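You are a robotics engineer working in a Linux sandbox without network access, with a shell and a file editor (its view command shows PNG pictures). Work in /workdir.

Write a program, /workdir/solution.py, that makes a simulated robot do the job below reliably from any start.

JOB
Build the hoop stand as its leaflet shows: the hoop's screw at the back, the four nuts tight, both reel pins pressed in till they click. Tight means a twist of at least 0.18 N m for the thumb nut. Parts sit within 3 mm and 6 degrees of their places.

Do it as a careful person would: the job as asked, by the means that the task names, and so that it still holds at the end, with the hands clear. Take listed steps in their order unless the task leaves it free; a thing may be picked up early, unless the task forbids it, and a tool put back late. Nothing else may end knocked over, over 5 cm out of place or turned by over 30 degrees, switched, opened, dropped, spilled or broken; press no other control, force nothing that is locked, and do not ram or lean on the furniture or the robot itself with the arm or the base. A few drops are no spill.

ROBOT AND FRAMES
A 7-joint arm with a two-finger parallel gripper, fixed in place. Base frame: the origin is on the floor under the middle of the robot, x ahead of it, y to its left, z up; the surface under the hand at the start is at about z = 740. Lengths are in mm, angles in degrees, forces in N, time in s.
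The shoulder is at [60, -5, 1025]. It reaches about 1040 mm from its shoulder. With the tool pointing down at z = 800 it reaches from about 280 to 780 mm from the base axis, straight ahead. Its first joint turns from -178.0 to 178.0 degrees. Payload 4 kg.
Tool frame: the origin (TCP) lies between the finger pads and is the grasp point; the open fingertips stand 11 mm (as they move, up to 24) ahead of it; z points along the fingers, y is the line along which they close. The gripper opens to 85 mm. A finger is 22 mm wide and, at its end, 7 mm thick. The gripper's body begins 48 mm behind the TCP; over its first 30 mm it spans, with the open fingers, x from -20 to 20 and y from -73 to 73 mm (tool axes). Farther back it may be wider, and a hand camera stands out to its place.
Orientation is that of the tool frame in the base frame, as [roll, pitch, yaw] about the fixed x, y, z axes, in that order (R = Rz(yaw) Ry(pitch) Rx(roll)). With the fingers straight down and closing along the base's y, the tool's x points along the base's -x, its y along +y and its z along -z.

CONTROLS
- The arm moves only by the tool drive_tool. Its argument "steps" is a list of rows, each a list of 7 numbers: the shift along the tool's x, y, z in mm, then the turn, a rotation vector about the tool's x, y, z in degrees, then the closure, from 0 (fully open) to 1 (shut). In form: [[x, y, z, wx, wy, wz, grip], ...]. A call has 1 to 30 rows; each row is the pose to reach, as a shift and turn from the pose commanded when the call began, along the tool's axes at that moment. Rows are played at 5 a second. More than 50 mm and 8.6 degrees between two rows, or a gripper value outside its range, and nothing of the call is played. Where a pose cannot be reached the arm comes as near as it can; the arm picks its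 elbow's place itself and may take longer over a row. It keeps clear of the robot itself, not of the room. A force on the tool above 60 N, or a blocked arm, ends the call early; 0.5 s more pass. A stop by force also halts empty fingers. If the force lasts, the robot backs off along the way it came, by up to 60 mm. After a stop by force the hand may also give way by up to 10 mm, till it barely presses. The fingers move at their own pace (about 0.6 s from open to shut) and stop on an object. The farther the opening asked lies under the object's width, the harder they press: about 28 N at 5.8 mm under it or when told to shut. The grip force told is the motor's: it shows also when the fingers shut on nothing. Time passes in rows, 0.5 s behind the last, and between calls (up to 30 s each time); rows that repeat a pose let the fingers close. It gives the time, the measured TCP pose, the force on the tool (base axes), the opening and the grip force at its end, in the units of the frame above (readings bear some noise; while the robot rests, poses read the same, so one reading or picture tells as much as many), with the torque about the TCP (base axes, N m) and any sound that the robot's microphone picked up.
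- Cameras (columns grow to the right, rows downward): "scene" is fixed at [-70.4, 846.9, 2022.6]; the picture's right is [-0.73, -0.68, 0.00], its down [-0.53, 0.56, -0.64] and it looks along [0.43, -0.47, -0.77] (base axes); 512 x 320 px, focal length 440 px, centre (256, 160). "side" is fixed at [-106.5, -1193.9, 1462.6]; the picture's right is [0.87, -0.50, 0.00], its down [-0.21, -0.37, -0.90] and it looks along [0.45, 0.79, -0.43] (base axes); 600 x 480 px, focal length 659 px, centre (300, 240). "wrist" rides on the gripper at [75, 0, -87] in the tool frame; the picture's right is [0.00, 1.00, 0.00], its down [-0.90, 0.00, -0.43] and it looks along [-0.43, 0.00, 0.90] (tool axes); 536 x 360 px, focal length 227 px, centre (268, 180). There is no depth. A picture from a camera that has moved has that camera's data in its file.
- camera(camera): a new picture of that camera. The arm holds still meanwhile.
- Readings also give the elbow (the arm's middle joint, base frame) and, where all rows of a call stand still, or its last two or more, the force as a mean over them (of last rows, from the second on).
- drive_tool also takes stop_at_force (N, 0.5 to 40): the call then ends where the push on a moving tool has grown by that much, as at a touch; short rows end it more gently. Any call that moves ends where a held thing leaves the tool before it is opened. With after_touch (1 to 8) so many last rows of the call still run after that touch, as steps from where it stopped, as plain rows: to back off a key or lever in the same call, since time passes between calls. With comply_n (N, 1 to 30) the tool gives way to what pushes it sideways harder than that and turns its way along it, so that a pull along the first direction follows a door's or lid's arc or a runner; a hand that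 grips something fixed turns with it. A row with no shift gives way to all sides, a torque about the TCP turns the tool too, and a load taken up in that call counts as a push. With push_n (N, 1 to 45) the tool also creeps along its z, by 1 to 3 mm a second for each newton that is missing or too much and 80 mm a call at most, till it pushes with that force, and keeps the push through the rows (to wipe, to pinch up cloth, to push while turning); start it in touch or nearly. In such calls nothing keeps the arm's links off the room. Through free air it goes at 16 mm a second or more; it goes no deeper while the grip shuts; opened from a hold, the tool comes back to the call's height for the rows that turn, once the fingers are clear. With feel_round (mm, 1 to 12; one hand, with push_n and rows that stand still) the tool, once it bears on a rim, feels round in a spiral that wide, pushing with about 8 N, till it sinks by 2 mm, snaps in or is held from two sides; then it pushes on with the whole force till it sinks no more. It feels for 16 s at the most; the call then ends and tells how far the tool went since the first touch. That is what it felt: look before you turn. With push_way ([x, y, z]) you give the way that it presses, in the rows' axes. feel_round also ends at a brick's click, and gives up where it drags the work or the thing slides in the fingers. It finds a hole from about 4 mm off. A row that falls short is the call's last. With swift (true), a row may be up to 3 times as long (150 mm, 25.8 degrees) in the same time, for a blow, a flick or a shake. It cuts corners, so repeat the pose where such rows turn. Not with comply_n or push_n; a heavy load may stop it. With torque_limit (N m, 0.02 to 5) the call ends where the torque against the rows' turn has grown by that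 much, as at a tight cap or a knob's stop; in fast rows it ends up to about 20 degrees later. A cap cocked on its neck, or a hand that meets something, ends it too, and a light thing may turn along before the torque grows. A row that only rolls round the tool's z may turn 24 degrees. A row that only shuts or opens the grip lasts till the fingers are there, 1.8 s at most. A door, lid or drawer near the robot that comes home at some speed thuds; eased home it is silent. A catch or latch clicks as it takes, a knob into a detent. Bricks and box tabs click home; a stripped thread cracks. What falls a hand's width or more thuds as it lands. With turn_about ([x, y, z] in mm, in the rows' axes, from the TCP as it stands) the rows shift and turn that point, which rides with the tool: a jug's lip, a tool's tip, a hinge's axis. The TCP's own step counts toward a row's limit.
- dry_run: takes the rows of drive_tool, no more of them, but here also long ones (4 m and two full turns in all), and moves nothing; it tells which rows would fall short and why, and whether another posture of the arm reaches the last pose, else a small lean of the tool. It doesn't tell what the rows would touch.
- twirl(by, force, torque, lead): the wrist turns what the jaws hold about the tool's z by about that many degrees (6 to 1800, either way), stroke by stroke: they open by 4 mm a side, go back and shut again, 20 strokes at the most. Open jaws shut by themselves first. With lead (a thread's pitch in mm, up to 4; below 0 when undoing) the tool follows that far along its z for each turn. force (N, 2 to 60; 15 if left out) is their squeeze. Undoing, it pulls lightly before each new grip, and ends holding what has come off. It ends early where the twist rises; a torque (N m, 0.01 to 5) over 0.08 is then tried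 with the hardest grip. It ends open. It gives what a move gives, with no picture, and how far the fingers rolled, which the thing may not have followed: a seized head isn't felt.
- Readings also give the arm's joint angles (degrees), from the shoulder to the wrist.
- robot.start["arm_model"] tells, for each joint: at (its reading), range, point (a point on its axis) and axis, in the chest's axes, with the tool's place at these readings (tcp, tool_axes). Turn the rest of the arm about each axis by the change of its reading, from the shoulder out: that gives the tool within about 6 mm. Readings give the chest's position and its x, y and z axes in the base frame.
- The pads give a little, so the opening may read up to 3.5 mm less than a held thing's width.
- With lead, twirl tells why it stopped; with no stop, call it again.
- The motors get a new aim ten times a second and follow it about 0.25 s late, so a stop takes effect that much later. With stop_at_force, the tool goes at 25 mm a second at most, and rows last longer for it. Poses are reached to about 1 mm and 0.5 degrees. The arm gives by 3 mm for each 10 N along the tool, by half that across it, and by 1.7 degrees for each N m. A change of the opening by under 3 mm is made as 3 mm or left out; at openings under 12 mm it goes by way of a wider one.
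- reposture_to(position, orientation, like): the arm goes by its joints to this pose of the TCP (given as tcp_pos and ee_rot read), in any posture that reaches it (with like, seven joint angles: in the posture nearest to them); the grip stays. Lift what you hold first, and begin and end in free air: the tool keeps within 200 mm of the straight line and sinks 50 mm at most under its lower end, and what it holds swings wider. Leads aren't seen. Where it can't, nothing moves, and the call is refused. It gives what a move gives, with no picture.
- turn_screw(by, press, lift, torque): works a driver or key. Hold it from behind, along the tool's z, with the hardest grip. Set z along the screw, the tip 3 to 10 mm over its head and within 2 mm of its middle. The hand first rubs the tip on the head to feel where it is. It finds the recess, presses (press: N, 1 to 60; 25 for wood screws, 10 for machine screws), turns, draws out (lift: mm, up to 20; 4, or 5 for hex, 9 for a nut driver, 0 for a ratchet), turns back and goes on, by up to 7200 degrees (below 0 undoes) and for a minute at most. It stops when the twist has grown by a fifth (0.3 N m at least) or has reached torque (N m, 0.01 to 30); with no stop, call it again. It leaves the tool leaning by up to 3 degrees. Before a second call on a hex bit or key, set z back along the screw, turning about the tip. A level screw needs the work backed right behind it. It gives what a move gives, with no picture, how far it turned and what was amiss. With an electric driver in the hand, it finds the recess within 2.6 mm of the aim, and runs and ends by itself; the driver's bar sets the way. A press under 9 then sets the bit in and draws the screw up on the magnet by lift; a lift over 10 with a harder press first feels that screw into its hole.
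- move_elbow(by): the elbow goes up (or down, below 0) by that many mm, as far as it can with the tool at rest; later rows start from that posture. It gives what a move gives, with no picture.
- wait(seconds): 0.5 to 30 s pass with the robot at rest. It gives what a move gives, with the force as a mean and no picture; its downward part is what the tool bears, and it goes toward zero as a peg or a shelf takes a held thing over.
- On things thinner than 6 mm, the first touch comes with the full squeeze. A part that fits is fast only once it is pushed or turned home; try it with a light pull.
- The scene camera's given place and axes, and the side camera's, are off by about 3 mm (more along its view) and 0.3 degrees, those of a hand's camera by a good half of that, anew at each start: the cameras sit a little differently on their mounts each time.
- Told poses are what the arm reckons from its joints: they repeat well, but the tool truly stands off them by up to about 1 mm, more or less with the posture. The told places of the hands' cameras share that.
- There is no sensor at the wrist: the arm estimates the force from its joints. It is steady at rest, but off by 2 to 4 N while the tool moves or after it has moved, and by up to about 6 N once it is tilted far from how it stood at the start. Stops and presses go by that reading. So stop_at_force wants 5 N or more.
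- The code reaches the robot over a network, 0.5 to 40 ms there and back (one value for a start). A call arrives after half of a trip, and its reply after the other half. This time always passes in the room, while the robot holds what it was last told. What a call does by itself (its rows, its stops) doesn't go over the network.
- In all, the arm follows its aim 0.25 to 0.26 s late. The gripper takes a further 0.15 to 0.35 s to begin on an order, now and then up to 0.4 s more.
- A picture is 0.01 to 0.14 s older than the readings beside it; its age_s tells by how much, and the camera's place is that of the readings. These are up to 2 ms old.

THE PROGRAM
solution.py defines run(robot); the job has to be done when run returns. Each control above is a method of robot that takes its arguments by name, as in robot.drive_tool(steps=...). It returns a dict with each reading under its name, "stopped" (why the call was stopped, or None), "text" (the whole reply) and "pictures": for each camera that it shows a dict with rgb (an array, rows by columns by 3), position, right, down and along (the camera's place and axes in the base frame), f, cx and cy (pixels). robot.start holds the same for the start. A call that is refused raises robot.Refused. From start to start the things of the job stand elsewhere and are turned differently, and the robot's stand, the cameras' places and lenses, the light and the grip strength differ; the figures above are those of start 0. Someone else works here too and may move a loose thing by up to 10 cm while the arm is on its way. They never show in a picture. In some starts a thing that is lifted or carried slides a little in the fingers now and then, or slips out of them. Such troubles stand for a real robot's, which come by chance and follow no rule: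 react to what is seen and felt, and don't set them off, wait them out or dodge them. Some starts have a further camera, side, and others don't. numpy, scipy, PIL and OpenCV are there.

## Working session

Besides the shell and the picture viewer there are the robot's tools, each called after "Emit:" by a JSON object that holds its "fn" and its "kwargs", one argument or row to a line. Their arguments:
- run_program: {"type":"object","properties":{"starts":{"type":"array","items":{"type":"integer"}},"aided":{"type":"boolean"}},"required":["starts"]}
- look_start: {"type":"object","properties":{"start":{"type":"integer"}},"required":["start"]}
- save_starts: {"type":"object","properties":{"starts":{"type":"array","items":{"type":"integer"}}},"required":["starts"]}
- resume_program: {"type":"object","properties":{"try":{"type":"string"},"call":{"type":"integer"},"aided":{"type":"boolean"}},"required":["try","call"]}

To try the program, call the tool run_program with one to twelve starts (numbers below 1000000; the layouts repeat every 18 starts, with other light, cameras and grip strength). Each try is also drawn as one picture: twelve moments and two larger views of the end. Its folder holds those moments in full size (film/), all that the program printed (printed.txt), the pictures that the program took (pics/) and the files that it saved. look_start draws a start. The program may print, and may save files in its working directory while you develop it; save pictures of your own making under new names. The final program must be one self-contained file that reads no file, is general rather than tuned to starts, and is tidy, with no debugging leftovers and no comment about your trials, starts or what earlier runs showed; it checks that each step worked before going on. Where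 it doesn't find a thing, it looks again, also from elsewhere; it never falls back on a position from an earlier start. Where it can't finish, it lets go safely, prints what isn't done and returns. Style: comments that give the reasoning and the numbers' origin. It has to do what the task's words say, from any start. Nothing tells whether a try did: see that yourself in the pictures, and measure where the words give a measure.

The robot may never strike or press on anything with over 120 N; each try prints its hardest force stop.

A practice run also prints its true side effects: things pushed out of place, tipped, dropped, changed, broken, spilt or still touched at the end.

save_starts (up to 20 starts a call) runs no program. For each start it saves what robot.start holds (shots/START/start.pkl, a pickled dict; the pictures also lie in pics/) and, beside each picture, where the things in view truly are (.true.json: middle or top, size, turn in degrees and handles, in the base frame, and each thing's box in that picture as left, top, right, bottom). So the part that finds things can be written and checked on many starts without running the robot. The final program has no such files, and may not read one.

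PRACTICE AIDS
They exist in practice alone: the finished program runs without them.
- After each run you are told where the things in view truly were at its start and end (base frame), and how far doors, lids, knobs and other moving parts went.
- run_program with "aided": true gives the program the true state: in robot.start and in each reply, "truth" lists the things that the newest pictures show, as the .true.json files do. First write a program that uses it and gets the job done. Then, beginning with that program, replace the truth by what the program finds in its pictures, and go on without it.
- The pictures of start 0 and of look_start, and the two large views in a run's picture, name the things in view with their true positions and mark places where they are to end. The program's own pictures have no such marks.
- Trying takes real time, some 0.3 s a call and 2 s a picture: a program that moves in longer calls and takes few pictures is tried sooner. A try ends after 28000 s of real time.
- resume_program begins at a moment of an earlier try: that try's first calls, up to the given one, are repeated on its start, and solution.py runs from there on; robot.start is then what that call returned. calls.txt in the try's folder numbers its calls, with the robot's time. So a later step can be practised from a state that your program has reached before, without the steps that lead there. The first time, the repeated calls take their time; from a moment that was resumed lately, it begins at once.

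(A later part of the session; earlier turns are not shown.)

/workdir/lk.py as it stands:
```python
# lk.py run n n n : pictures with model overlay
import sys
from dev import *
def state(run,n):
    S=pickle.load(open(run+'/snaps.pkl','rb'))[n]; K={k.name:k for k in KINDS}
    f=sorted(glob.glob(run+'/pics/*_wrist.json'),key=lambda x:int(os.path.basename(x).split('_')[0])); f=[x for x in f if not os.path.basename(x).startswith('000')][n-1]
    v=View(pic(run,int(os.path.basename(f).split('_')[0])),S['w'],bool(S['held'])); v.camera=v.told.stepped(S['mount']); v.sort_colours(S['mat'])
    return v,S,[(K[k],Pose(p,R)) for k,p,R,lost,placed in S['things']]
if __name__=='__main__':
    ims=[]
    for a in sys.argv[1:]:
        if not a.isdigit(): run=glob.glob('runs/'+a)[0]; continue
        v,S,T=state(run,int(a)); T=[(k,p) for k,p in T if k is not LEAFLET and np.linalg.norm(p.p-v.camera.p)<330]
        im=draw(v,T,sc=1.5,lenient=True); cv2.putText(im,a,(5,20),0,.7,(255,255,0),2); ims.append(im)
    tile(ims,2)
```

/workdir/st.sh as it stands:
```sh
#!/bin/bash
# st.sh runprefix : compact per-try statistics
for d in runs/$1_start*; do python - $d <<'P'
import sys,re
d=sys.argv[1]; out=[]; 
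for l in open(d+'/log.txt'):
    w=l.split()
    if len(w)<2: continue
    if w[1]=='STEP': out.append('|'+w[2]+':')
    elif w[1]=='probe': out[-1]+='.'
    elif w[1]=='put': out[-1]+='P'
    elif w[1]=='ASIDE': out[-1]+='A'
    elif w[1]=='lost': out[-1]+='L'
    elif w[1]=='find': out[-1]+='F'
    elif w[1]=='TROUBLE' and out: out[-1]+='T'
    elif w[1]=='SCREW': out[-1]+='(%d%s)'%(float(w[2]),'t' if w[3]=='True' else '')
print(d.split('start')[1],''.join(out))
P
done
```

Emit:
{"fn": "run_program", "kwargs": {
  "starts": [233,234,235,236,237,238,239,240,241,242,243,244]
}}

```text
start 233: the program ran to its end; ended at 1541 s after 1184 calls; force stops 0; side effects: none; picture: runs/029_start233/film.png
truly, at the start (base frame, mm): hoop stand base middle [414.0, 417.0, 801.0], turned -44.0 degrees; seat ring middle [175.0, 582.0, 746.0], turned -46.0 degrees; embroidery hoop middle [684.0, 329.0, 748.0], turned -46.0 degrees; clamp ring middle [352.0, 756.0, 744.0], turned -34.0 degrees; stand pillar middle [187.0, 768.0, 767.0], turned -96.0 degrees; stand pillar middle [2.0, 623.0, 767.0], turned 99.0 degrees; stand pillar middle [19.0, 565.0, 767.0], turned -22.0 degrees; stand pillar middle [519.0, 550.0, 767.0], turned 137.0 degrees; purple floss reel middle [788.0, 242.0, 761.0], turned 170.0 degrees; green floss reel middle [751.0, 192.0, 761.0], turned -23.0 degrees; pincushion middle [629.0, 149.0, 760.0], turned 43.0 degrees; thumb nut middle [225.0, 411.0, 747.0], turned 66.0 degrees; thumb nut middle [328.0, 278.0, 747.0], turned -99.0 degrees; thumb nut middle [377.0, 234.0, 747.0], turned -40.0 degrees; thumb nut middle [418.0, 179.0, 747.0], turned -81.0 degrees; reel pin middle [493.0, 239.0, 747.0], turned 154.0 degrees
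truly, at the end (base frame, mm): hoop stand base middle [411.0, 419.0, 801.0], turned -44.0 degrees; seat ring middle [383.0, 447.0, 823.0], turned -44.0 degrees; embroidery hoop middle [387.0, 451.0, 834.0], turned -46.0 degrees; clamp ring middle [383.0, 447.0, 846.0], turned -44.0 degrees; stand pillar middle [383.0, 363.0, 789.0], turned -120.0 degrees; stand pillar middle [297.0, 446.0, 789.0], turned 72.0 degrees; stand pillar middle [467.0, 447.0, 789.0], turned -64.0 degrees; stand pillar middle [381.0, 531.0, 789.0], turned 152.0 degrees; purple floss reel middle [526.0, 394.0, 793.0], turned -162.0 degrees; green floss reel middle [488.0, 355.0, 793.0], turned 7.0 degrees; pincushion middle [443.0, 310.0, 771.0], turned 44.0 degrees; thumb nut middle [383.0, 362.0, 858.0], turned -74.0 degrees; thumb nut middle [467.0, 448.0, 858.0], turned -75.0 degrees; thumb nut middle [297.0, 446.0, 858.0], turned -95.0 degrees; thumb nut middle [381.0, 532.0, 858.0], turned -71.0 degrees; reel pin middle [526.0, 393.0, 787.0], turned -60.0 degrees
Trying again: drive_tool was refused: the rows must be a list of 1 to 30 entries.
Trying again: drive_tool was refused: the rows must be a list of 1 to 30 entries.
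Trying again: drive_tool was refused: the rows must be a list of 1 to 30 entries.
Trying again: drive_tool was refused: the rows must be a list of 1 to 30 entries.
The hoop stand is built.

start 234: the program ran to its end; ended at 532 s after 356 calls; force stops 0; side effects: none; picture: runs/029_start234/film.png
truly, at the start (base frame, mm): hoop stand base middle [497.0, 2.0, 801.0], turned -91.0 degrees; seat ring middle [506.0, 240.0, 746.0], turned -82.0 degrees; embroidery hoop middle [553.0, -261.0, 748.0], turned 97.0 degrees; clamp ring middle [711.0, 469.0, 744.0], turned -149.0 degrees; stand pillar middle [350.0, 461.0, 767.0], turned 88.0 degrees; stand pillar middle [451.0, 388.0, 767.0], turned 150.0 degrees; stand pillar middle [404.0, 457.0, 767.0], turned -7.0 degrees; stand pillar middle [639.0, 36.0, 767.0], turned 117.0 degrees; purple floss reel middle [475.0, -471.0, 761.0], turned -172.0 degrees; green floss reel middle [676.0, -393.0, 761.0], turned -113.0 degrees; pincushion middle [357.0, -51.0, 760.0], turned 6.0 degrees; thumb nut middle [327.0, 115.0, 747.0], turned -51.0 degrees; thumb nut middle [352.0, 28.0, 747.0], turned -67.0 degrees; thumb nut middle [299.0, -5.0, 747.0], turned -108.0 degrees; thumb nut middle [355.0, -113.0, 747.0], turned -94.0 degrees; reel pin middle [393.0, -269.0, 747.0], turned 170.0 degrees
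truly, at the end (base frame, mm): hoop stand base middle [497.0, 2.0, 801.0], turned -92.0 degrees; seat ring middle [499.0, 42.0, 823.0], turned -92.0 degrees; embroidery hoop middle [505.0, 42.0, 834.0], turned -90.0 degrees; clamp ring middle [507.0, 44.0, 867.0], turned -175.0 degrees; stand pillar middle [557.0, -19.0, 789.0], turned 42.0 degrees; stand pillar middle [440.0, 103.0, 789.0], turned 118.0 degrees; stand pillar middle [560.0, 101.0, 789.0], turned -54.0 degrees; stand pillar middle [436.0, -16.0, 789.0], turned 114.0 degrees; purple floss reel middle [475.0, -471.0, 761.0], turned -172.0 degrees; green floss reel middle [676.0, -393.0, 761.0], turned -113.0 degrees; pincushion middle [357.0, -51.0, 760.0], turned 6.0 degrees; thumb nut middle [327.0, 115.0, 747.0], turned -51.0 degrees; thumb nut middle [352.0, 28.0, 747.0], turned -67.0 degrees; thumb nut middle [299.0, -5.0, 747.0], turned -108.0 degrees; thumb nut middle [355.0, -113.0, 747.0], turned -94.0 degrees; reel pin middle [393.0, -269.0, 747.0], turned 170.0 degrees
Trying again: the part slipped out of the fingers.
Trying again: the part slipped out of the fingers.
Stopped: a clamp ring is not to be found.
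Not done: clamp ring, thumb nut, thumb nut, thumb nut, thumb nut, reel pin, reel pin, green reel, purple reel, pincushion.

start 235: the program ran to its end; ended at 1565 s after 1259 calls; force stops 0; side effects: none; picture: runs/029_start235/film.png
truly, at the start (base frame, mm): hoop stand base middle [580.0, 3.0, 801.0], turned -88.0 degrees; seat ring middle [455.0, 255.0, 746.0], turned -90.0 degrees; embroidery hoop middle [651.0, -261.0, 748.0], turned -9.0 degrees; clamp ring middle [664.0, 421.0, 744.0], turned -21.0 degrees; stand pillar middle [445.0, 467.0, 767.0], turned 108.0 degrees; stand pillar middle [570.0, 211.0, 767.0], turned -128.0 degrees; stand pillar middle [563.0, 274.0, 767.0], turned 109.0 degrees; stand pillar middle [436.0, 381.0, 767.0], turned 60.0 degrees; purple floss reel middle [494.0, -404.0, 761.0], turned -40.0 degrees; green floss reel middle [673.0, -475.0, 761.0], turned -174.0 degrees; pincushion middle [401.0, -402.0, 760.0], turned -142.0 degrees; thumb nut middle [389.0, 105.0, 747.0], turned -52.0 degrees; thumb nut middle [437.0, 50.0, 747.0], turned -57.0 degrees; thumb nut middle [382.0, -66.0, 747.0], turned 157.0 degrees; thumb nut middle [452.0, -217.0, 747.0], turned -179.0 degrees; reel pin middle [452.0, -174.0, 747.0], turned -74.0 degrees
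truly, at the end (base frame, mm): hoop stand base middle [583.0, 6.0, 801.0], turned -89.0 degrees; seat ring middle [582.0, 46.0, 823.0], turned -89.0 degrees; embroidery hoop middle [588.0, 46.0, 834.0], turned -90.0 degrees; clamp ring middle [582.0, 46.0, 846.0], turned -89.0 degrees; stand pillar middle [524.0, -15.0, 789.0], turned 64.0 degrees; stand pillar middle [521.0, 105.0, 789.0], turned -144.0 degrees; stand pillar middle [640.0, 107.0, 789.0], turned 93.0 degrees; stand pillar middle [643.0, -12.0, 789.0], turned 16.0 degrees; purple floss reel middle [647.0, -92.0, 793.0], turned -8.0 degrees; green floss reel middle [594.0, -93.0, 793.0], turned -155.0 degrees; pincushion middle [529.0, -95.0, 771.0], turned -126.0 degrees; thumb nut middle [521.0, 105.0, 858.0], turned -177.0 degrees; thumb nut middle [641.0, 108.0, 858.0], turned -155.0 degrees; thumb nut middle [643.0, -12.0, 858.0], turned 143.0 degrees; thumb nut middle [523.0, -15.0, 858.0], turned 93.0 degrees; reel pin middle [647.0, -92.0, 787.0], turned -76.0 degrees
Trying again: drive_tool was refused: the rows must be a list of 1 to 30 entries.
Trying again: drive_tool was refused: the rows must be a list of 1 to 30 entries.
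Trying again: drive_tool was refused: the rows must be a list of 1 to 30 entries.
Trying again: drive_tool was refused: the rows must be a list of 1 to 30 entries.
Trying again: the part slipped out of the fingers.
The hoop stand is built.

start 236: the program ran to its end; ended at 1492 s after 1131 calls; force stops 0; side effects: none; picture: runs/029_start236/film.png
truly, at the start (base frame, mm): hoop stand base middle [519.0, 374.0, 801.0], turned -48.0 degrees; seat ring middle [243.0, 463.0, 746.0], turned 34.0 degrees; embroidery hoop middle [757.0, 254.0, 748.0], turned 37.0 degrees; clamp ring middle [401.0, 646.0, 744.0], turned 143.0 degrees; stand pillar middle [267.0, 706.0, 767.0], turned 92.0 degrees; stand pillar middle [209.0, 728.0, 767.0], turned -174.0 degrees; stand pillar middle [153.0, 705.0, 767.0], turned -158.0 degrees; stand pillar middle [198.0, 601.0, 767.0], turned -20.0 degrees; purple floss reel middle [696.0, -64.0, 761.0], turned -147.0 degrees; green floss reel middle [734.0, 105.0, 761.0], turned -12.0 degrees; pincushion middle [640.0, 0.0, 760.0], turned -93.0 degrees; thumb nut middle [322.0, 292.0, 747.0], turned -83.0 degrees; thumb nut middle [410.0, 233.0, 747.0], turned 23.0 degrees; thumb nut middle [387.0, 186.0, 747.0], turned -21.0 degrees; thumb nut middle [462.0, 169.0, 747.0], turned 42.0 degrees; reel pin middle [569.0, 185.0, 747.0], turned -155.0 degrees
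truly, at the end (base frame, mm): hoop stand base middle [515.0, 376.0, 801.0], turned -48.0 degrees; seat ring middle [488.0, 406.0, 823.0], turned 42.0 degrees; embroidery hoop middle [492.0, 410.0, 834.0], turned -48.0 degrees; clamp ring middle [489.0, 406.0, 846.0], turned 132.0 degrees; stand pillar middle [493.0, 490.0, 789.0], turned 58.0 degrees; stand pillar middle [484.0, 321.0, 789.0], turned 151.0 degrees; stand pillar middle [403.0, 410.0, 789.0], turned 154.0 degrees; stand pillar middle [573.0, 401.0, 789.0], turned -53.0 degrees; purple floss reel middle [628.0, 343.0, 793.0], turned -120.0 degrees; green floss reel middle [588.0, 307.0, 793.0], turned 0.0 degrees; pincushion middle [540.0, 265.0, 771.0], turned -81.0 degrees; thumb nut middle [403.0, 411.0, 858.0], turned -90.0 degrees; thumb nut middle [493.0, 491.0, 858.0], turned 57.0 degrees; thumb nut middle [573.0, 401.0, 858.0], turned -108.0 degrees; thumb nut middle [483.0, 321.0, 858.0], turned -43.0 degrees; reel pin middle [587.0, 307.0, 787.0], turned -33.0 degrees
Trying again: drive_tool was refused: the rows must be a list of 1 to 30 entries.
Trying again: drive_tool was refused: the rows must be a list of 1 to 30 entries.
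Trying again: drive_tool was refused: the rows must be a list of 1 to 30 entries.
Trying again: drive_tool was refused: the rows must be a list of 1 to 30 entries.
The hoop stand is built.

start 237: the program ran to its end; ended at 1559 s after 1204 calls; force stops 0; side effects: none; picture: runs/029_start237/film.png
truly, at the start (base frame, mm): hoop stand base middle [515.0, -100.0, 801.0], turned -90.0 degrees; seat ring middle [414.0, 144.0, 746.0], turned -168.0 degrees; embroidery hoop middle [580.0, -392.0, 748.0], turned 0.0 degrees; clamp ring middle [606.0, 147.0, 744.0], turned 94.0 degrees; stand pillar middle [769.0, 282.0, 767.0], turned -93.0 degrees; stand pillar middle [461.0, 329.0, 767.0], turned 177.0 degrees; stand pillar middle [598.0, 394.0, 767.0], turned -40.0 degrees; stand pillar middle [680.0, -118.0, 767.0], turned -126.0 degrees; purple floss reel middle [400.0, -502.0, 761.0], turned 1.0 degrees; green floss reel middle [645.0, -527.0, 761.0], turned 177.0 degrees; pincushion middle [578.0, -559.0, 760.0], turned 101.0 degrees; thumb nut middle [324.0, -26.0, 747.0], turned -132.0 degrees; thumb nut middle [377.0, -193.0, 747.0], turned -77.0 degrees; thumb nut middle [301.0, -116.0, 747.0], turned 148.0 degrees; thumb nut middle [338.0, -246.0, 747.0], turned -130.0 degrees; reel pin middle [325.0, -340.0, 747.0], turned 147.0 degrees
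truly, at the end (base frame, mm): hoop stand base middle [516.0, -100.0, 801.0], turned -90.0 degrees; seat ring middle [516.0, -60.0, 823.0], turned 180.0 degrees; embroidery hoop middle [521.0, -60.0, 834.0], turned -90.0 degrees; clamp ring middle [516.0, -60.0, 846.0], turned 90.0 degrees; stand pillar middle [456.0, -120.0, 789.0], turned -109.0 degrees; stand pillar middle [575.0, -120.0, 789.0], turned 119.0 degrees; stand pillar middle [576.0, -1.0, 789.0], turned -75.0 degrees; stand pillar middle [456.0, 0.0, 789.0], turned -110.0 degrees; purple floss reel middle [577.0, -199.0, 793.0], turned 47.0 degrees; green floss reel middle [524.0, -200.0, 793.0], turned -86.0 degrees; pincushion middle [459.0, -200.0, 771.0], turned 176.0 degrees; thumb nut middle [576.0, -120.0, 858.0], turned 162.0 degrees; thumb nut middle [576.0, 0.0, 858.0], turned -47.0 degrees; thumb nut middle [456.0, 0.0, 858.0], turned 101.0 degrees; thumb nut middle [456.0, -120.0, 858.0], turned -151.0 degrees; reel pin middle [577.0, -200.0, 787.0], turned -74.0 degrees
Trying again: the hoop does not sit in its place.
Trying again: drive_tool was refused: the rows must be a list of 1 to 30 entries.
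Trying again: drive_tool was refused: the rows must be a list of 1 to 30 entries.
Trying again: drive_tool was refused: the rows must be a list of 1 to 30 entries.
Trying again: drive_tool was refused: the rows must be a list of 1 to 30 entries.
Trying again: the part slipped out of the fingers.
The hoop stand is built.

start 238: the program ran to its end; ended at 1440 s after 1146 calls; force stops 0; side effects: none; picture: runs/029_start238/film.png
truly, at the start (base frame, mm): hoop stand base middle [508.0, -43.0, 801.0], turned -89.0 degrees; seat ring middle [344.0, 209.0, 746.0], turned -85.0 degrees; embroidery hoop middle [545.0, -304.0, 748.0], turned -15.0 degrees; clamp ring middle [534.0, 190.0, 744.0], turned -88.0 degrees; stand pillar middle [694.0, 318.0, 767.0], turned 48.0 degrees; stand pillar middle [417.0, 438.0, 767.0], turned 111.0 degrees; stand pillar middle [694.0, 378.0, 767.0], turned -83.0 degrees; stand pillar middle [442.0, 344.0, 767.0], turned 13.0 degrees; purple floss reel middle [299.0, -402.0, 761.0], turned -90.0 degrees; green floss reel middle [594.0, -516.0, 761.0], turned -101.0 degrees; pincushion middle [381.0, -413.0, 760.0], turned -141.0 degrees; thumb nut middle [352.0, 85.0, 747.0], turned -97.0 degrees; thumb nut middle [366.0, -37.0, 747.0], turned -13.0 degrees; thumb nut middle [301.0, -99.0, 747.0], turned 154.0 degrees; thumb nut middle [315.0, -173.0, 747.0], turned -26.0 degrees; reel pin middle [401.0, -259.0, 785.0], turned -86.0 degrees
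truly, at the end (base frame, mm): hoop stand base middle [507.0, -41.0, 801.0], turned -89.0 degrees; seat ring middle [506.0, -2.0, 823.0], turned -89.0 degrees; embroidery hoop middle [513.0, -2.0, 834.0], turned -91.0 degrees; clamp ring middle [506.0, -1.0, 846.0], turned -89.0 degrees; stand pillar middle [564.0, 60.0, 789.0], turned 19.0 degrees; stand pillar middle [445.0, 57.0, 789.0], turned 68.0 degrees; stand pillar middle [447.0, -62.0, 789.0], turned -124.0 degrees; stand pillar middle [566.0, -60.0, 789.0], turned -46.0 degrees; purple floss reel middle [571.0, -139.0, 793.0], turned -44.0 degrees; green floss reel middle [516.0, -141.0, 793.0], turned -70.0 degrees; pincushion middle [453.0, -142.0, 771.0], turned -125.0 degrees; thumb nut middle [445.0, 58.0, 858.0], turned 138.0 degrees; thumb nut middle [565.0, 60.0, 858.0], turned 38.0 degrees; thumb nut middle [567.0, -60.0, 858.0], turned 127.0 degrees; thumb nut middle [447.0, -62.0, 858.0], turned -119.0 degrees; reel pin middle [571.0, -140.0, 787.0], turned -69.0 degrees
Trying again: drive_tool was refused: the rows must be a list of 1 to 30 entries.
Trying again: drive_tool was refused: the rows must be a list of 1 to 30 entries.
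Trying again: drive_tool was refused: the rows must be a list of 1 to 30 entries.
Trying again: drive_tool was refused: the rows must be a list of 1 to 30 entries.
The hoop stand is built.

start 239: the program ran to its end; ended at 1483 s after 1196 calls; force stops 0; side effects: none; picture: runs/029_start239/film.png
truly, at the start (base frame, mm): hoop stand base middle [465.0, 250.0, 801.0], turned -90.0 degrees; seat ring middle [343.0, 524.0, 746.0], turned -102.0 degrees; embroidery hoop middle [526.0, 7.0, 748.0], turned 178.0 degrees; clamp ring middle [659.0, 572.0, 744.0], turned 82.0 degrees; stand pillar middle [533.0, 436.0, 767.0], turned 78.0 degrees; stand pillar middle [504.0, 489.0, 767.0], turned 96.0 degrees; stand pillar middle [481.0, 425.0, 767.0], turned 115.0 degrees; stand pillar middle [626.0, 398.0, 767.0], turned 97.0 degrees; purple floss reel middle [461.0, -149.0, 761.0], turned -114.0 degrees; green floss reel middle [656.0, -128.0, 761.0], turned -145.0 degrees; pincushion middle [294.0, -20.0, 760.0], turned 19.0 degrees; thumb nut middle [290.0, 360.0, 747.0], turned -163.0 degrees; thumb nut middle [307.0, 307.0, 747.0], turned 164.0 degrees; thumb nut middle [320.0, 216.0, 747.0], turned 84.0 degrees; thumb nut middle [319.0, 118.0, 747.0], turned -51.0 degrees; reel pin middle [392.0, 88.0, 747.0], turned 67.0 degrees
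truly, at the end (base frame, mm): hoop stand base middle [462.0, 248.0, 801.0], turned -90.0 degrees; seat ring middle [462.0, 289.0, 823.0], turned -90.0 degrees; embroidery hoop middle [468.0, 288.0, 834.0], turned -89.0 degrees; clamp ring middle [462.0, 288.0, 846.0], turned 90.0 degrees; stand pillar middle [402.0, 348.0, 789.0], turned 78.0 degrees; stand pillar middle [521.0, 348.0, 789.0], turned 79.0 degrees; stand pillar middle [522.0, 228.0, 789.0], turned 103.0 degrees; stand pillar middle [402.0, 228.0, 789.0], turned 99.0 degrees; purple floss reel middle [524.0, 148.0, 793.0], turned -84.0 degrees; green floss reel middle [469.0, 149.0, 793.0], turned -116.0 degrees; pincushion middle [406.0, 148.0, 771.0], turned -11.0 degrees; thumb nut middle [402.0, 228.0, 858.0], turned 57.0 degrees; thumb nut middle [522.0, 348.0, 858.0], turned 97.0 degrees; thumb nut middle [402.0, 348.0, 858.0], turned -59.0 degrees; thumb nut middle [522.0, 228.0, 858.0], turned -80.0 degrees; reel pin middle [470.0, 148.0, 787.0], turned -61.0 degrees
Trying again: drive_tool was refused: the rows must be a list of 1 to 30 entries.
Trying again: drive_tool was refused: the rows must be a list of 1 to 30 entries.
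Trying again: drive_tool was refused: the rows must be a list of 1 to 30 entries.
Trying again: drive_tool was refused: the rows must be a list of 1 to 30 entries.
The hoop stand is built.

start 240: the program ran to its end; ended at 1835 s after 1520 calls; force stops 0; side effects: none; picture: runs/029_start240/film.png
truly, at the start (base frame, mm): hoop stand base middle [565.0, -50.0, 801.0], turned -90.0 degrees; seat ring middle [472.0, 197.0, 746.0], turned -89.0 degrees; embroidery hoop middle [637.0, -294.0, 748.0], turned -20.0 degrees; clamp ring middle [643.0, 211.0, 744.0], turned 4.0 degrees; stand pillar middle [583.0, 330.0, 767.0], turned -85.0 degrees; stand pillar middle [465.0, 350.0, 767.0], turned 131.0 degrees; stand pillar middle [797.0, 352.0, 767.0], turned -39.0 degrees; stand pillar middle [573.0, 466.0, 767.0], turned 91.0 degrees; purple floss reel middle [513.0, -435.0, 761.0], turned 111.0 degrees; green floss reel middle [638.0, -445.0, 761.0], turned 27.0 degrees; pincushion middle [394.0, -334.0, 760.0], turned -17.0 degrees; thumb nut middle [433.0, 25.0, 747.0], turned 13.0 degrees; thumb nut middle [438.0, 77.0, 747.0], turned 171.0 degrees; thumb nut middle [375.0, -26.0, 747.0], turned -163.0 degrees; thumb nut middle [376.0, -120.0, 747.0], turned 44.0 degrees; reel pin middle [439.0, -219.0, 747.0], turned -151.0 degrees
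truly, at the end (base frame, mm): hoop stand base middle [565.0, -53.0, 801.0], turned -89.0 degrees; seat ring middle [564.0, -13.0, 823.0], turned -88.0 degrees; embroidery hoop middle [570.0, -13.0, 834.0], turned -91.0 degrees; clamp ring middle [564.0, -13.0, 846.0], turned 2.0 degrees; stand pillar middle [502.0, 46.0, 789.0], turned -114.0 degrees; stand pillar middle [625.0, -71.0, 789.0], turned 73.0 degrees; stand pillar middle [505.0, -74.0, 789.0], turned -70.0 degrees; stand pillar middle [622.0, 49.0, 789.0], turned 47.0 degrees; purple floss reel middle [629.0, -150.0, 793.0], turned 153.0 degrees; green floss reel middle [575.0, -151.0, 793.0], turned 59.0 degrees; pincushion middle [512.0, -154.0, 771.0], turned 0.0 degrees; thumb nut middle [502.0, 46.0, 858.0], turned -146.0 degrees; thumb nut middle [505.0, -74.0, 858.0], turned 41.0 degrees; thumb nut middle [625.0, -71.0, 858.0], turned 168.0 degrees; thumb nut middle [622.0, 49.0, 858.0], turned 45.0 degrees; reel pin middle [629.0, -151.0, 787.0], turned -74.0 degrees
Trying again: the jaws did not shut on the clamp ring.
Trying again: the part slipped out of the fingers.
Trying again: drive_tool was refused: the rows must be a list of 1 to 30 entries.
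Trying again: drive_tool was refused: the rows must be a list of 1 to 30 entries.
Trying again: drive_tool was refused: the rows must be a list of 1 to 30 entries.
Trying again: drive_tool was refused: the rows must be a list of 1 to 30 entries.
The hoop stand is built.

start 241: the program ran to its end; ended at 1941 s after 1522 calls; force stops 0; side effects: none; picture: runs/029_start241/film.png
truly, at the start (base frame, mm): hoop stand base middle [565.0, 19.0, 801.0], turned -83.0 degrees; seat ring middle [451.0, 280.0, 746.0], turned -91.0 degrees; embroidery hoop middle [669.0, -242.0, 748.0], turned -178.0 degrees; clamp ring middle [655.0, 268.0, 744.0], turned -98.0 degrees; stand pillar middle [577.0, 458.0, 767.0], turned -22.0 degrees; stand pillar middle [654.0, 504.0, 767.0], turned -119.0 degrees; stand pillar middle [387.0, 406.0, 767.0], turned -130.0 degrees; stand pillar middle [718.0, 143.0, 767.0], turned 62.0 degrees; purple floss reel middle [441.0, -399.0, 761.0], turned 89.0 degrees; green floss reel middle [696.0, -352.0, 761.0], turned 17.0 degrees; pincushion middle [525.0, -371.0, 760.0], turned -101.0 degrees; thumb nut middle [401.0, 137.0, 747.0], turned 15.0 degrees; thumb nut middle [345.0, 15.0, 747.0], turned -149.0 degrees; thumb nut middle [413.0, -41.0, 747.0], turned 4.0 degrees; thumb nut middle [378.0, -168.0, 747.0], turned -119.0 degrees; reel pin middle [493.0, -174.0, 747.0], turned 133.0 degrees
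truly, at the end (base frame, mm): hoop stand base middle [563.0, 21.0, 801.0], turned -83.0 degrees; seat ring middle [558.0, 61.0, 823.0], turned -83.0 degrees; embroidery hoop middle [564.0, 61.0, 834.0], turned -83.0 degrees; clamp ring middle [558.0, 61.0, 846.0], turned -82.0 degrees; stand pillar middle [609.0, 128.0, 789.0], turned -60.0 degrees; stand pillar middle [507.0, -6.0, 789.0], turned 173.0 degrees; stand pillar middle [625.0, 9.0, 789.0], turned -157.0 degrees; stand pillar middle [491.0, 113.0, 789.0], turned 53.0 degrees; purple floss reel middle [441.0, -399.0, 761.0], turned 89.0 degrees; green floss reel middle [696.0, -352.0, 761.0], turned 17.0 degrees; pincushion middle [525.0, -371.0, 760.0], turned -101.0 degrees; thumb nut middle [610.0, 128.0, 858.0], turned -48.0 degrees; thumb nut middle [507.0, -6.0, 858.0], turned -7.0 degrees; thumb nut middle [625.0, 9.0, 858.0], turned 20.0 degrees; thumb nut middle [491.0, 113.0, 858.0], turned -166.0 degrees; reel pin middle [597.0, -113.0, 764.0], turned 118.0 degrees
Trying again: the part slipped out of the fingers.
Trying again: the thumb nut does not sit in its place.
Trying again: drive_tool was refused: the rows must be a list of 1 to 30 entries.
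Trying again: drive_tool was refused: the rows must be a list of 1 to 30 entries.
Trying again: drive_tool was refused: the rows must be a list of 1 to 30 entries.
Trying again: drive_tool was refused: the rows must be a list of 1 to 30 entries.
Trying again: the reel pin does not sit in its place.
Trying again: the jaws did not shut on the reel pin.
Trying again: the jaws did not shut on the reel pin.
Trying again: the jaws did not shut on the reel pin.
Trying again: the jaws did not shut on the reel pin.
Trying again: there is no room to grip the reel pin.
Trying again: there is no room to grip a reel pin.
Trying again: the reel pin is not where it was.
Stopped: the same step keeps failing.
Not done: reel pin, green reel, purple reel, pincushion.

start 242: the program ran to its end; ended at 1654 s after 1282 calls; force stops 0; side effects: none; picture: runs/029_start242/film.png
truly, at the start (base frame, mm): hoop stand base middle [557.0, 140.0, 801.0], turned -97.0 degrees; seat ring middle [441.0, 380.0, 746.0], turned -89.0 degrees; embroidery hoop middle [661.0, -160.0, 748.0], turned 87.0 degrees; clamp ring middle [619.0, 391.0, 744.0], turned -94.0 degrees; stand pillar middle [569.0, 510.0, 767.0], turned -67.0 degrees; stand pillar middle [416.0, 511.0, 767.0], turned 15.0 degrees; stand pillar middle [673.0, 502.0, 767.0], turned 178.0 degrees; stand pillar middle [702.0, 584.0, 767.0], turned -5.0 degrees; purple floss reel middle [473.0, -211.0, 761.0], turned -81.0 degrees; green floss reel middle [584.0, -363.0, 761.0], turned 66.0 degrees; pincushion middle [482.0, -278.0, 760.0], turned -45.0 degrees; thumb nut middle [405.0, 241.0, 747.0], turned -152.0 degrees; thumb nut middle [415.0, 162.0, 747.0], turned -83.0 degrees; thumb nut middle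 [370.0, 102.0, 747.0], turned -120.0 degrees; thumb nut middle [394.0, -37.0, 747.0], turned -155.0 degrees; reel pin middle [519.0, -46.0, 747.0], turned -119.0 degrees
truly, at the end (base frame, mm): hoop stand base middle [554.0, 144.0, 801.0], turned -96.0 degrees; seat ring middle [558.0, 184.0, 823.0], turned -96.0 degrees; embroidery hoop middle [565.0, 184.0, 834.0], turned -97.0 degrees; clamp ring middle [559.0, 184.0, 846.0], turned -96.0 degrees; stand pillar middle [506.0, 251.0, 789.0], turned -84.0 degrees; stand pillar middle [612.0, 118.0, 789.0], turned -36.0 degrees; stand pillar middle [624.0, 238.0, 789.0], turned 153.0 degrees; stand pillar middle [492.0, 131.0, 789.0], turned -26.0 degrees; purple floss reel middle [606.0, 39.0, 793.0], turned -28.0 degrees; green floss reel middle [552.0, 44.0, 793.0], turned 105.0 degrees; pincushion middle [488.0, 52.0, 771.0], turned 10.0 degrees; thumb nut middle [493.0, 131.0, 858.0], turned 82.0 degrees; thumb nut middle [625.0, 237.0, 858.0], turned -167.0 degrees; thumb nut middle [612.0, 118.0, 858.0], turned -145.0 degrees; thumb nut middle [505.0, 250.0, 858.0], turned 151.0 degrees; reel pin middle [552.0, 44.0, 787.0], turned -95.0 degrees
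Trying again: the hoop does not sit in its place.
Trying again: drive_tool was refused: the rows must be a list of 1 to 30 entries.
Trying again: drive_tool was refused: the rows must be a list of 1 to 30 entries.
Trying again: drive_tool was refused: the rows must be a list of 1 to 30 entries.
Trying again: drive_tool was refused: the rows must be a list of 1 to 30 entries.
The hoop stand is built.

start 243: the program ran to its end; ended at 1539 s after 1179 calls; force stops 0; side effects: none; picture: runs/029_start243/film.png
truly, at the start (base frame, mm): hoop stand base middle [554.0, 112.0, 801.0], turned -89.0 degrees; seat ring middle [448.0, 368.0, 746.0], turned -167.0 degrees; embroidery hoop middle [635.0, -194.0, 748.0], turned 10.0 degrees; clamp ring middle [632.0, 341.0, 744.0], turned -92.0 degrees; stand pillar middle [558.0, 606.0, 767.0], turned -144.0 degrees; stand pillar middle [674.0, 454.0, 767.0], turned -66.0 degrees; stand pillar middle [383.0, 531.0, 767.0], turned -142.0 degrees; stand pillar middle [619.0, 496.0, 767.0], turned 59.0 degrees; purple floss reel middle [487.0, -408.0, 761.0], turned -119.0 degrees; green floss reel middle [675.0, -393.0, 761.0], turned 5.0 degrees; pincushion middle [392.0, -6.0, 760.0], turned 84.0 degrees; thumb nut middle [378.0, 190.0, 747.0], turned -139.0 degrees; thumb nut middle [364.0, 240.0, 747.0], turned -61.0 degrees; thumb nut middle [342.0, 128.0, 747.0], turned -145.0 degrees; thumb nut middle [390.0, 64.0, 747.0], turned -19.0 degrees; reel pin middle [397.0, -141.0, 747.0], turned 81.0 degrees
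truly, at the end (base frame, mm): hoop stand base middle [552.0, 111.0, 801.0], turned -89.0 degrees; seat ring middle [551.0, 151.0, 823.0], turned -179.0 degrees; embroidery hoop middle [558.0, 151.0, 834.0], turned -90.0 degrees; clamp ring middle [552.0, 151.0, 846.0], turned -89.0 degrees; stand pillar middle [493.0, 91.0, 789.0], turned 170.0 degrees; stand pillar middle [611.0, 212.0, 789.0], turned -81.0 degrees; stand pillar middle [613.0, 93.0, 789.0], turned 174.0 degrees; stand pillar middle [491.0, 210.0, 789.0], turned 47.0 degrees; purple floss reel middle [615.0, 13.0, 793.0], turned -74.0 degrees; green floss reel middle [561.0, 11.0, 793.0], turned 37.0 degrees; pincushion middle [498.0, 10.0, 771.0], turned 54.0 degrees; thumb nut middle [610.0, 212.0, 858.0], turned 119.0 degrees; thumb nut middle [493.0, 90.0, 858.0], turned -128.0 degrees; thumb nut middle [613.0, 92.0, 858.0], turned 172.0 degrees; thumb nut middle [490.0, 210.0, 858.0], turned -20.0 degrees; reel pin middle [616.0, 12.0, 787.0], turned -88.0 degrees
Trying again: drive_tool was refused: the rows must be a list of 1 to 30 entries.
Trying again: drive_tool was refused: the rows must be a list of 1 to 30 entries.
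Trying again: drive_tool was refused: the rows must be a list of 1 to 30 entries.
Trying again: drive_tool was refused: the rows must be a list of 1 to 30 entries.
The hoop stand is built.

start 244: the program ran to its end; ended at 1518 s after 1160 calls; force stops 0; side effects: none; picture: runs/029_start244/film.png
truly, at the start (base frame, mm): hoop stand base middle [540.0, 11.0, 801.0], turned -97.0 degrees; seat ring middle [377.0, 292.0, 746.0], turned -92.0 degrees; embroidery hoop middle [573.0, -275.0, 748.0], turned -25.0 degrees; clamp ring middle [585.0, 255.0, 744.0], turned -90.0 degrees; stand pillar middle [693.0, 289.0, 767.0], turned 78.0 degrees; stand pillar middle [512.0, 386.0, 767.0], turned -114.0 degrees; stand pillar middle [726.0, 383.0, 767.0], turned 135.0 degrees; stand pillar middle [453.0, 440.0, 767.0], turned 42.0 degrees; purple floss reel middle [474.0, -450.0, 761.0], turned -78.0 degrees; green floss reel middle [688.0, -426.0, 761.0], turned 49.0 degrees; pincushion middle [429.0, -298.0, 760.0], turned 28.0 degrees; thumb nut middle [357.0, 179.0, 747.0], turned 25.0 degrees; thumb nut middle [369.0, 99.0, 747.0], turned 6.0 degrees; thumb nut middle [330.0, -62.0, 747.0], turned 39.0 degrees; thumb nut middle [325.0, 17.0, 747.0], turned -6.0 degrees; reel pin middle [314.0, -118.0, 747.0], turned -134.0 degrees
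truly, at the end (base frame, mm): hoop stand base middle [543.0, 10.0, 801.0], turned -98.0 degrees; seat ring middle [548.0, 49.0, 823.0], turned -98.0 degrees; embroidery hoop middle [555.0, 49.0, 834.0], turned -97.0 degrees; clamp ring middle [549.0, 49.0, 846.0], turned -98.0 degrees; stand pillar middle [616.0, 101.0, 789.0], turned 54.0 degrees; stand pillar middle [498.0, 117.0, 789.0], turned -154.0 degrees; stand pillar middle [481.0, -2.0, 789.0], turned 98.0 degrees; stand pillar middle [600.0, -19.0, 789.0], turned -11.0 degrees; purple floss reel middle [591.0, -98.0, 793.0], turned -41.0 degrees; green floss reel middle [539.0, -90.0, 793.0], turned 71.0 degrees; pincushion middle [475.0, -82.0, 771.0], turned 35.0 degrees; thumb nut middle [481.0, -2.0, 858.0], turned -123.0 degrees; thumb nut middle [616.0, 101.0, 858.0], turned -56.0 degrees; thumb nut middle [497.0, 117.0, 858.0], turned -34.0 degrees; thumb nut middle [600.0, -18.0, 858.0], turned -41.0 degrees; reel pin middle [591.0, -98.0, 787.0], turned -38.0 degrees
Trying again: the jaws did not shut on the hoop.
Trying again: drive_tool was refused: the rows must be a list of 1 to 30 entries.
Trying again: drive_tool was refused: the rows must be a list of 1 to 30 entries.
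Trying again: drive_tool was refused: the rows must be a list of 1 to 30 entries.
Trying again: drive_tool was refused: the rows must be a list of 1 to 30 entries.
The hoop stand is built.
```

```bash
cd /workdir; ./st.sh 029; grep -v -E "^[0-9]+ +\. |refit|travel" runs/029_start234/log.txt | awk '$1>=290' | cut -c1-190 | head -50
```

```text
233 |0:.|1:..|2:...|3:P.|4:.|5:.|6:.|7:.|8:.|9:.|10:.T(2565t)T(2460t)T(2535t)T(2475t)(2620t)(2540t)(2595t)|11:P.|12:APP.|13:L.|14:.|15:.
234 |0:..|1:..|2:..|3:..|4:.|5:.|6:TFTFFFFFFFF
235 |0:.|1:..|2:....|3:.|4:.|5:.|6:.|7:.|8:.|9:.|10:.T(2555t)T(2470t)T(2540t)T(2475t)(2600t)(2535t)(2600t)|11:P...|12:P.................|13:TF.|14:.|15:.
236 |0:.|1:.|2:......|3:.|4:.|5:.|6:.|7:.|8:.|9:.|10:.T(2550t)T(2455t)T(2460t)T(2560t)(2590t)(2520t)(2500t)|11:P.|12:AP..|13:.|14:.|15:.
237 |0:..........|1:.|2:.|3:P.|4:.|5:.T.|6:.|7:.|8:.|9:.|10:.T(2515t)T(2460t)T(2520t)T(2505t)(2570t)(2520t)(2560t)|11:.|12:...|13:TFP.|14:.|15:.
238 |0:..|1:.|2:...|3:..|4:.|5:.|6:.|7:.|8:.|9:..|10:.T(2560t)T(2455t)T(2550t)T(2490t)(2600t)(2525t)(2590t)|11:.|12:P...|13:.|14:.|15:.
239 |0:.|1:.|2:..|3:.|4:.|5:.|6:.|7:.|8:.|9:.|10:.T(2570t)T(2460t)T(2545t)T(2490t)(2630t)(2510t)(2600t)|11:.|12:APP............|13:.|14:.|15:.
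240 |0:.|1:.|2:....|3:P..|4:.|5:.|6:TF.|7:.|8:TP.|9:PP.|10:P.T(2570t)T(2465t)T(3015t)T(2475t)(2630t)(2505t)(3070t)|11:P............|12:P.........|13:....|14:.|15:.
241 |0:.|1:..|2:.|3:P..|4:.|5:.|6:.|7:T.|8:.|9:.T.|10:P.T(2540t)T(2455t)T(2530t)T(2485t)(2600t)(2530t)(2580t)|11:P..|12:P........................TFTFTFLTFTFTTFT
242 |0:.|1:..|2:P......|3:P..|4:.|5:.T.|6:.|7:.|8:...|9:...|10:.T(2555t)T(2460t)T(2530t)T(2480t)(2600t)(2520t)(2580t)|11:P...|12:APP...|13:.|14:.|15:.
243 |0:.|1:....|2:P..|3:P..|4:.|5:.|6:.|7:.|8:.|9:.|10:.T(2490t)T(2515t)T(2515t)T(2490t)(2530t)(2580t)(2575t)|11:P.|12:P.|13:.|14:.|15:.
244 |0:..|1:..|2:..|3:P..|4:.|5:TF.|6:..|7:.|8:.|9:.|10:.T(2565t)T(2460t)T(2550t)T(2480t)(2620t)(2520t)(2610t)|11:P.|12:P.|13:.|14:.|15:.
294   probe 0.16 [0.01 -0.98]
297 look 31 [484.10 102.10 932.20]
297 CONFIRM hoop 0.80 247 [0.69 0.47 0.70 0.48 0.55 0.43]
318 CONFIRM2 hoop 0.76 729 [0.98 0.37 0.83 0.19 0.23 1.32]
318 STEP 6 clamp ring call 211
327 look 36 [724.20 397.50 830.90]
327 grip clamp ring <712.4 468.6 740.0 y31.1 l0.0> [742.24 409.19 769.24] yaw 31.07 tilt 20 w 15.50 35.50 slant 20.00
335 TROUBLE the part slipped out of the fingers
344 find clamp ring [742.70 409.00 0.00] 38
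344 found clamp ring [0.88] <705.6 462.8 740.0 y38.4 l0.0>
350 look 39 [642.90 496.50 830.50]
350 grip clamp ring <705.2 462.1 740.0 y38.3 l0.0> [660.17 510.94 769.24] yaw 38.28 tilt 20 w 15.50 35.50 slant 20.00
362 look 40 [498.10 109.50 913.50]
362   gauge clamp ring firm 0.14 37 [-0.37 -0.13 0.06 0.00 0.66 -0.10]
362   slid 0.31 80 [6.53 -1.30 -4.75 2.71 -14.30 -3.26]
366 TROUBLE the part slipped out of the fingers
388 find clamp ring [496.80 108.30 0.00] 44
388 found clamp ring [] None
424 find clamp ring None 52
424 found clamp ring [] None
446 find clamp ring [321.00 276.19 0.00] 56
446 found clamp ring [0.19] <639.9 -34.2 740.0 y34.2 l0.0>
457 find clamp ring [527.05 494.23 0.00] 58
457 found clamp ring [] None
480 find clamp ring [439.85 10.74 0.00] 62
480 found clamp ring [] None
492 find clamp ring [739.73 19.21 0.00] 64
492 found clamp ring [] None
515 find clamp ring [336.19 -261.00 0.00] 68
515 found clamp ring [] None
527 find clamp ring [554.23 -467.05 0.00] 70
527 found clamp ring [] None
532 END 356
```

```bash
cd /workdir; awk '/STEP 11/{p=1} p' runs/029_start241/log.txt | grep -v -E "^[0-9]+ +\. |refit|travel" | cut -c1-170 | head -90
```

```text
1389 STEP 11 reel pin call 1080
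1395 look 80 [440.10 -282.50 823.40]
1395 grip reel pin <434.1 -247.6 751.4 y-82.7 l97.0> [438.53 -282.03 758.04] yaw 7.27 tilt 0 w 70 85 slant 97.00
1402 put down reel pin <432.8 -289.9 751.4 y-130.3 l97.0>
1405 look 81 [410.60 -316.20 782.20]
1405   gauge reel pin firm 0.54 50 [-0.02 1.15 -0.83 -0.08 0.05 -0.13]
1422 look 82 [365.00 -370.70 808.00]
1422 grip reel pin <433.3 -291.1 751.4 y-130.2 l97.0> [396.97 -333.95 766.01] yaw 49.76 tilt 50 w 6 26 slant 47.00
1437 look 83 [640.00 -91.00 836.50]
1437   gauge reel pin firm 0.78 31 [-0.73 0.03 0.57 -0.01 0.27 -0.00]
1444   probe 10.26 [0.20 0.93]
1450   probe 4.76 [0.40 0.73]
1452   pressed -0.14 snap
1456 look 84 [639.90 -88.50 869.30]
1456 CONFIRM reel pin 0.65 55 [0.62 0.09 -0.19 -0.32 -0.03 0.01]
1456 STEP 12 reel pin call 1136
1461 look 85 [492.60 -173.40 822.80]
1461 grip reel pin <525.5 -162.1 751.4 y-161.3 l97.0> [492.61 -173.20 758.04] yaw -71.29 tilt 0 w 70 85 slant 97.00
1467 put down reel pin <606.4 -166.2 751.4 y-108.9 l97.0>
1471 look 86 [595.40 -198.70 781.90]
1471   gauge reel pin firm 0.53 48 [-0.07 0.14 -0.72 -0.04 0.01 -0.05]
1488 look 87 [572.00 -266.30 807.10]
1488 grip reel pin <607.6 -167.5 751.4 y-108.5 l97.0> [589.76 -220.82 766.01] yaw 71.53 tilt 50 w 6 26 slant 47.00
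1502 look 88 [592.90 -94.50 835.90]
1502   gauge reel pin firm 0.53 23 [-0.84 0.31 0.69 0.02 0.32 -0.00]
1505   probe 10.64 [0.63 0.02]
1510   probe 10.54 [0.13 0.22]
1516   probe 10.14 [0.93 -1.58]
1524   probe 10.04 [2.03 1.02]
1528   probe 10.24 [-0.77 -0.08]
1532   probe 9.84 [2.03 -0.38]
1537   probe 9.74 [-0.47 1.32]
1542   probe 9.44 [-0.17 -0.88]
1545   probe 9.74 [2.23 0.62]
1551 look 89 [592.40 -94.20 835.40]
1551   gauge reel pin firm 0.53 21 [-1.86 -0.29 1.87 -0.02 0.39 0.00]
1556   probe 10.49 [0.12 -0.15]
1564   probe 10.59 [0.52 -0.25]
1568   probe 10.19 [0.82 -0.75]
1575   probe 10.09 [1.12 0.65]
1577   probe 9.79 [-0.78 -0.15]
1582   probe 9.59 [1.82 -1.85]
1590   probe 9.59 [0.02 1.95]
1596   probe 9.29 [-0.38 -2.05]
1600   probe 9.19 [1.92 0.65]
1604   probe 9.19 [-0.98 0.45]
1607   probe 8.99 [1.22 -2.05]
1613   probe 8.89 [0.72 2.45]
1616   probe 8.29 [-1.58 -1.55]
1622   probe 7.99 [2.92 -0.75]
1626   probe 6.99 [-1.38 2.35]
1629   pressed 0.99 
1632 look 90 [591.60 -92.50 868.40]
1632 CONFIRM reel pin 0.24 20 [0.90 0.28 -0.02 0.72 -0.32 -0.00]
1653 CONFIRM2 reel pin 0.09 9 [0.48 -1.17 0.02 -0.13 -0.05 0.00]
1653 TROUBLE the reel pin does not sit in its place
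1679 find reel pin [584.14 -74.20 752.99] 98
1679 found reel pin [0.8, 0.53, 0.43, 0.75, 0.34] <586.5 -75.4 751.4 y-72.1 l97.0>
1685 look 99 [605.10 -132.90 831.40]
1685 found reel pin [0.0, 0.0, 0.0, 0.0, 0.74, 0.0] <586.3 -74.9 773.4 y-72.0 l97.0>
1685 grip reel pin <586.3 -74.9 773.4 y-72.0 l97.0> [604.70 -131.51 788.51] yaw -71.97 tilt 0 w 6 26 slant 97.00
1689 look 100 [604.40 -131.30 853.40]
1689 grip reel pin <586.1 -74.8 773.4 y-71.8 l97.0> [604.65 -131.33 788.51] yaw -71.81 tilt 0 w 6 26 slant 97.00
1696 TROUBLE the jaws did not shut on the reel pin
1718 find reel pin [586.06 -74.75 773.44] 104
1718 found reel pin [0.58, 0.55, 0.43, 0.55, 0.35] <589.2 -75.0 751.4 y-74.3 l97.0>
1725 look 105 [605.30 -131.20 831.40]
1725 found reel pin [0.0, 0.0, 0.0, 0.57, 0.0, 0.0] <589.4 -74.7 773.4 y-74.4 l97.0>
1725 grip reel pin <589.4 -74.7 773.4 y-74.4 l97.0> [602.64 -122.13 788.01] yaw 105.60 tilt 50 w 6 26 slant 47.00
1734 look 106 [602.10 -121.90 867.90]
1734 grip reel pin <589.7 -74.9 773.4 y-74.7 l97.0> [602.74 -122.37 788.01] yaw 105.35 tilt 50 w 6 26 slant 47.00
1746 TROUBLE the jaws did not shut on the reel pin
1773 find reel pin [589.72 -74.91 773.44] 110
1773 found reel pin [0.4, 0.56, 0.28, 0.42, 0.34] <336.2 -78.4 751.4 y-95.6 l97.0>
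1784 look 111 [333.20 -112.80 823.50]
1784 lost reel pin <336.2 -78.4 751.4 y-95.6 l97.0> 0.59
1784 found reel pin [0.51, 0.5, 0.49] <332.5 -139.4 751.4 y-92.8 l97.0>
1784 grip reel pin <332.5 -139.4 751.4 y-92.8 l97.0> [330.75 -174.10 758.04] yaw -2.83 tilt 0 w 70 85 slant 97.00
1788 look 112 [330.60 -174.80 823.00]
1788 found reel pin [0.5, 0.52, 0.47] <332.3 -187.0 751.4 y-93.0 l97.0>
1788 grip reel pin <332.3 -187.0 751.4 y-93.0 l97.0> [330.44 -221.72 758.04] yaw -3.00 tilt 0 w 70 85 slant 97.00
1792 look 113 [330.40 -221.20 823.40]
1792 found reel pin [0.42, 0.39, 0.48] <332.5 -141.0 751.4 y92.8 l97.0>
1792 grip reel pin <332.5 -141.0 751.4 y92.8 l97.0> [330.76 -106.34 758.04] yaw 2.82 tilt 0 w 70 85 slant 97.00
1797 look 114 [331.10 -106.40 823.00]
1797 found reel pin [0.51, 0.48, 0.47] <332.3 -124.8 751.4 y-93.0 l97.0>
1797 grip reel pin <332.3 -124.8 751.4 y-93.0 l97.0> [330.50 -159.54 758.04] yaw -3.03 tilt 0 w 70 85 slant 97.00
1806 TROUBLE the jaws did not shut on the reel pin
1828 find reel pin [332.33 -124.85 751.44] 118
1828 found reel pin [0.0, 0.43, 0.32, 0.41, 0.18, 0.12] <330.9 168.0 751.4 y-92.1 l97.0>
```

```bash
cd /workdir; python lk.py '029_start241' 83 88 89 90 99 105 && cp v/a.png v/b.png; python lk.py '029_start234' 36 39 40 41 43 44
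```

```text
Traceback (most recent call last):
  File "/workdir/lk.py", line 13, in <module>
    v,S,T=state(run,int(a)); T=[(k,p) for k,p in T if k is not LEAFLET and np.linalg.norm(p.p-v.camera.p)<330]
          ~~~~~^^^^^^^^^^^^
  File "/workdir/lk.py", line 5, in state
    S=pickle.load(open(run+'/snaps.pkl','rb'))[n]; K={k.name:k for k in KINDS}
      ~~~~~~~~~~~~~~~~~~~~~~~~~~~~~~~~~~~~~~~~^^^
KeyError: 41
```

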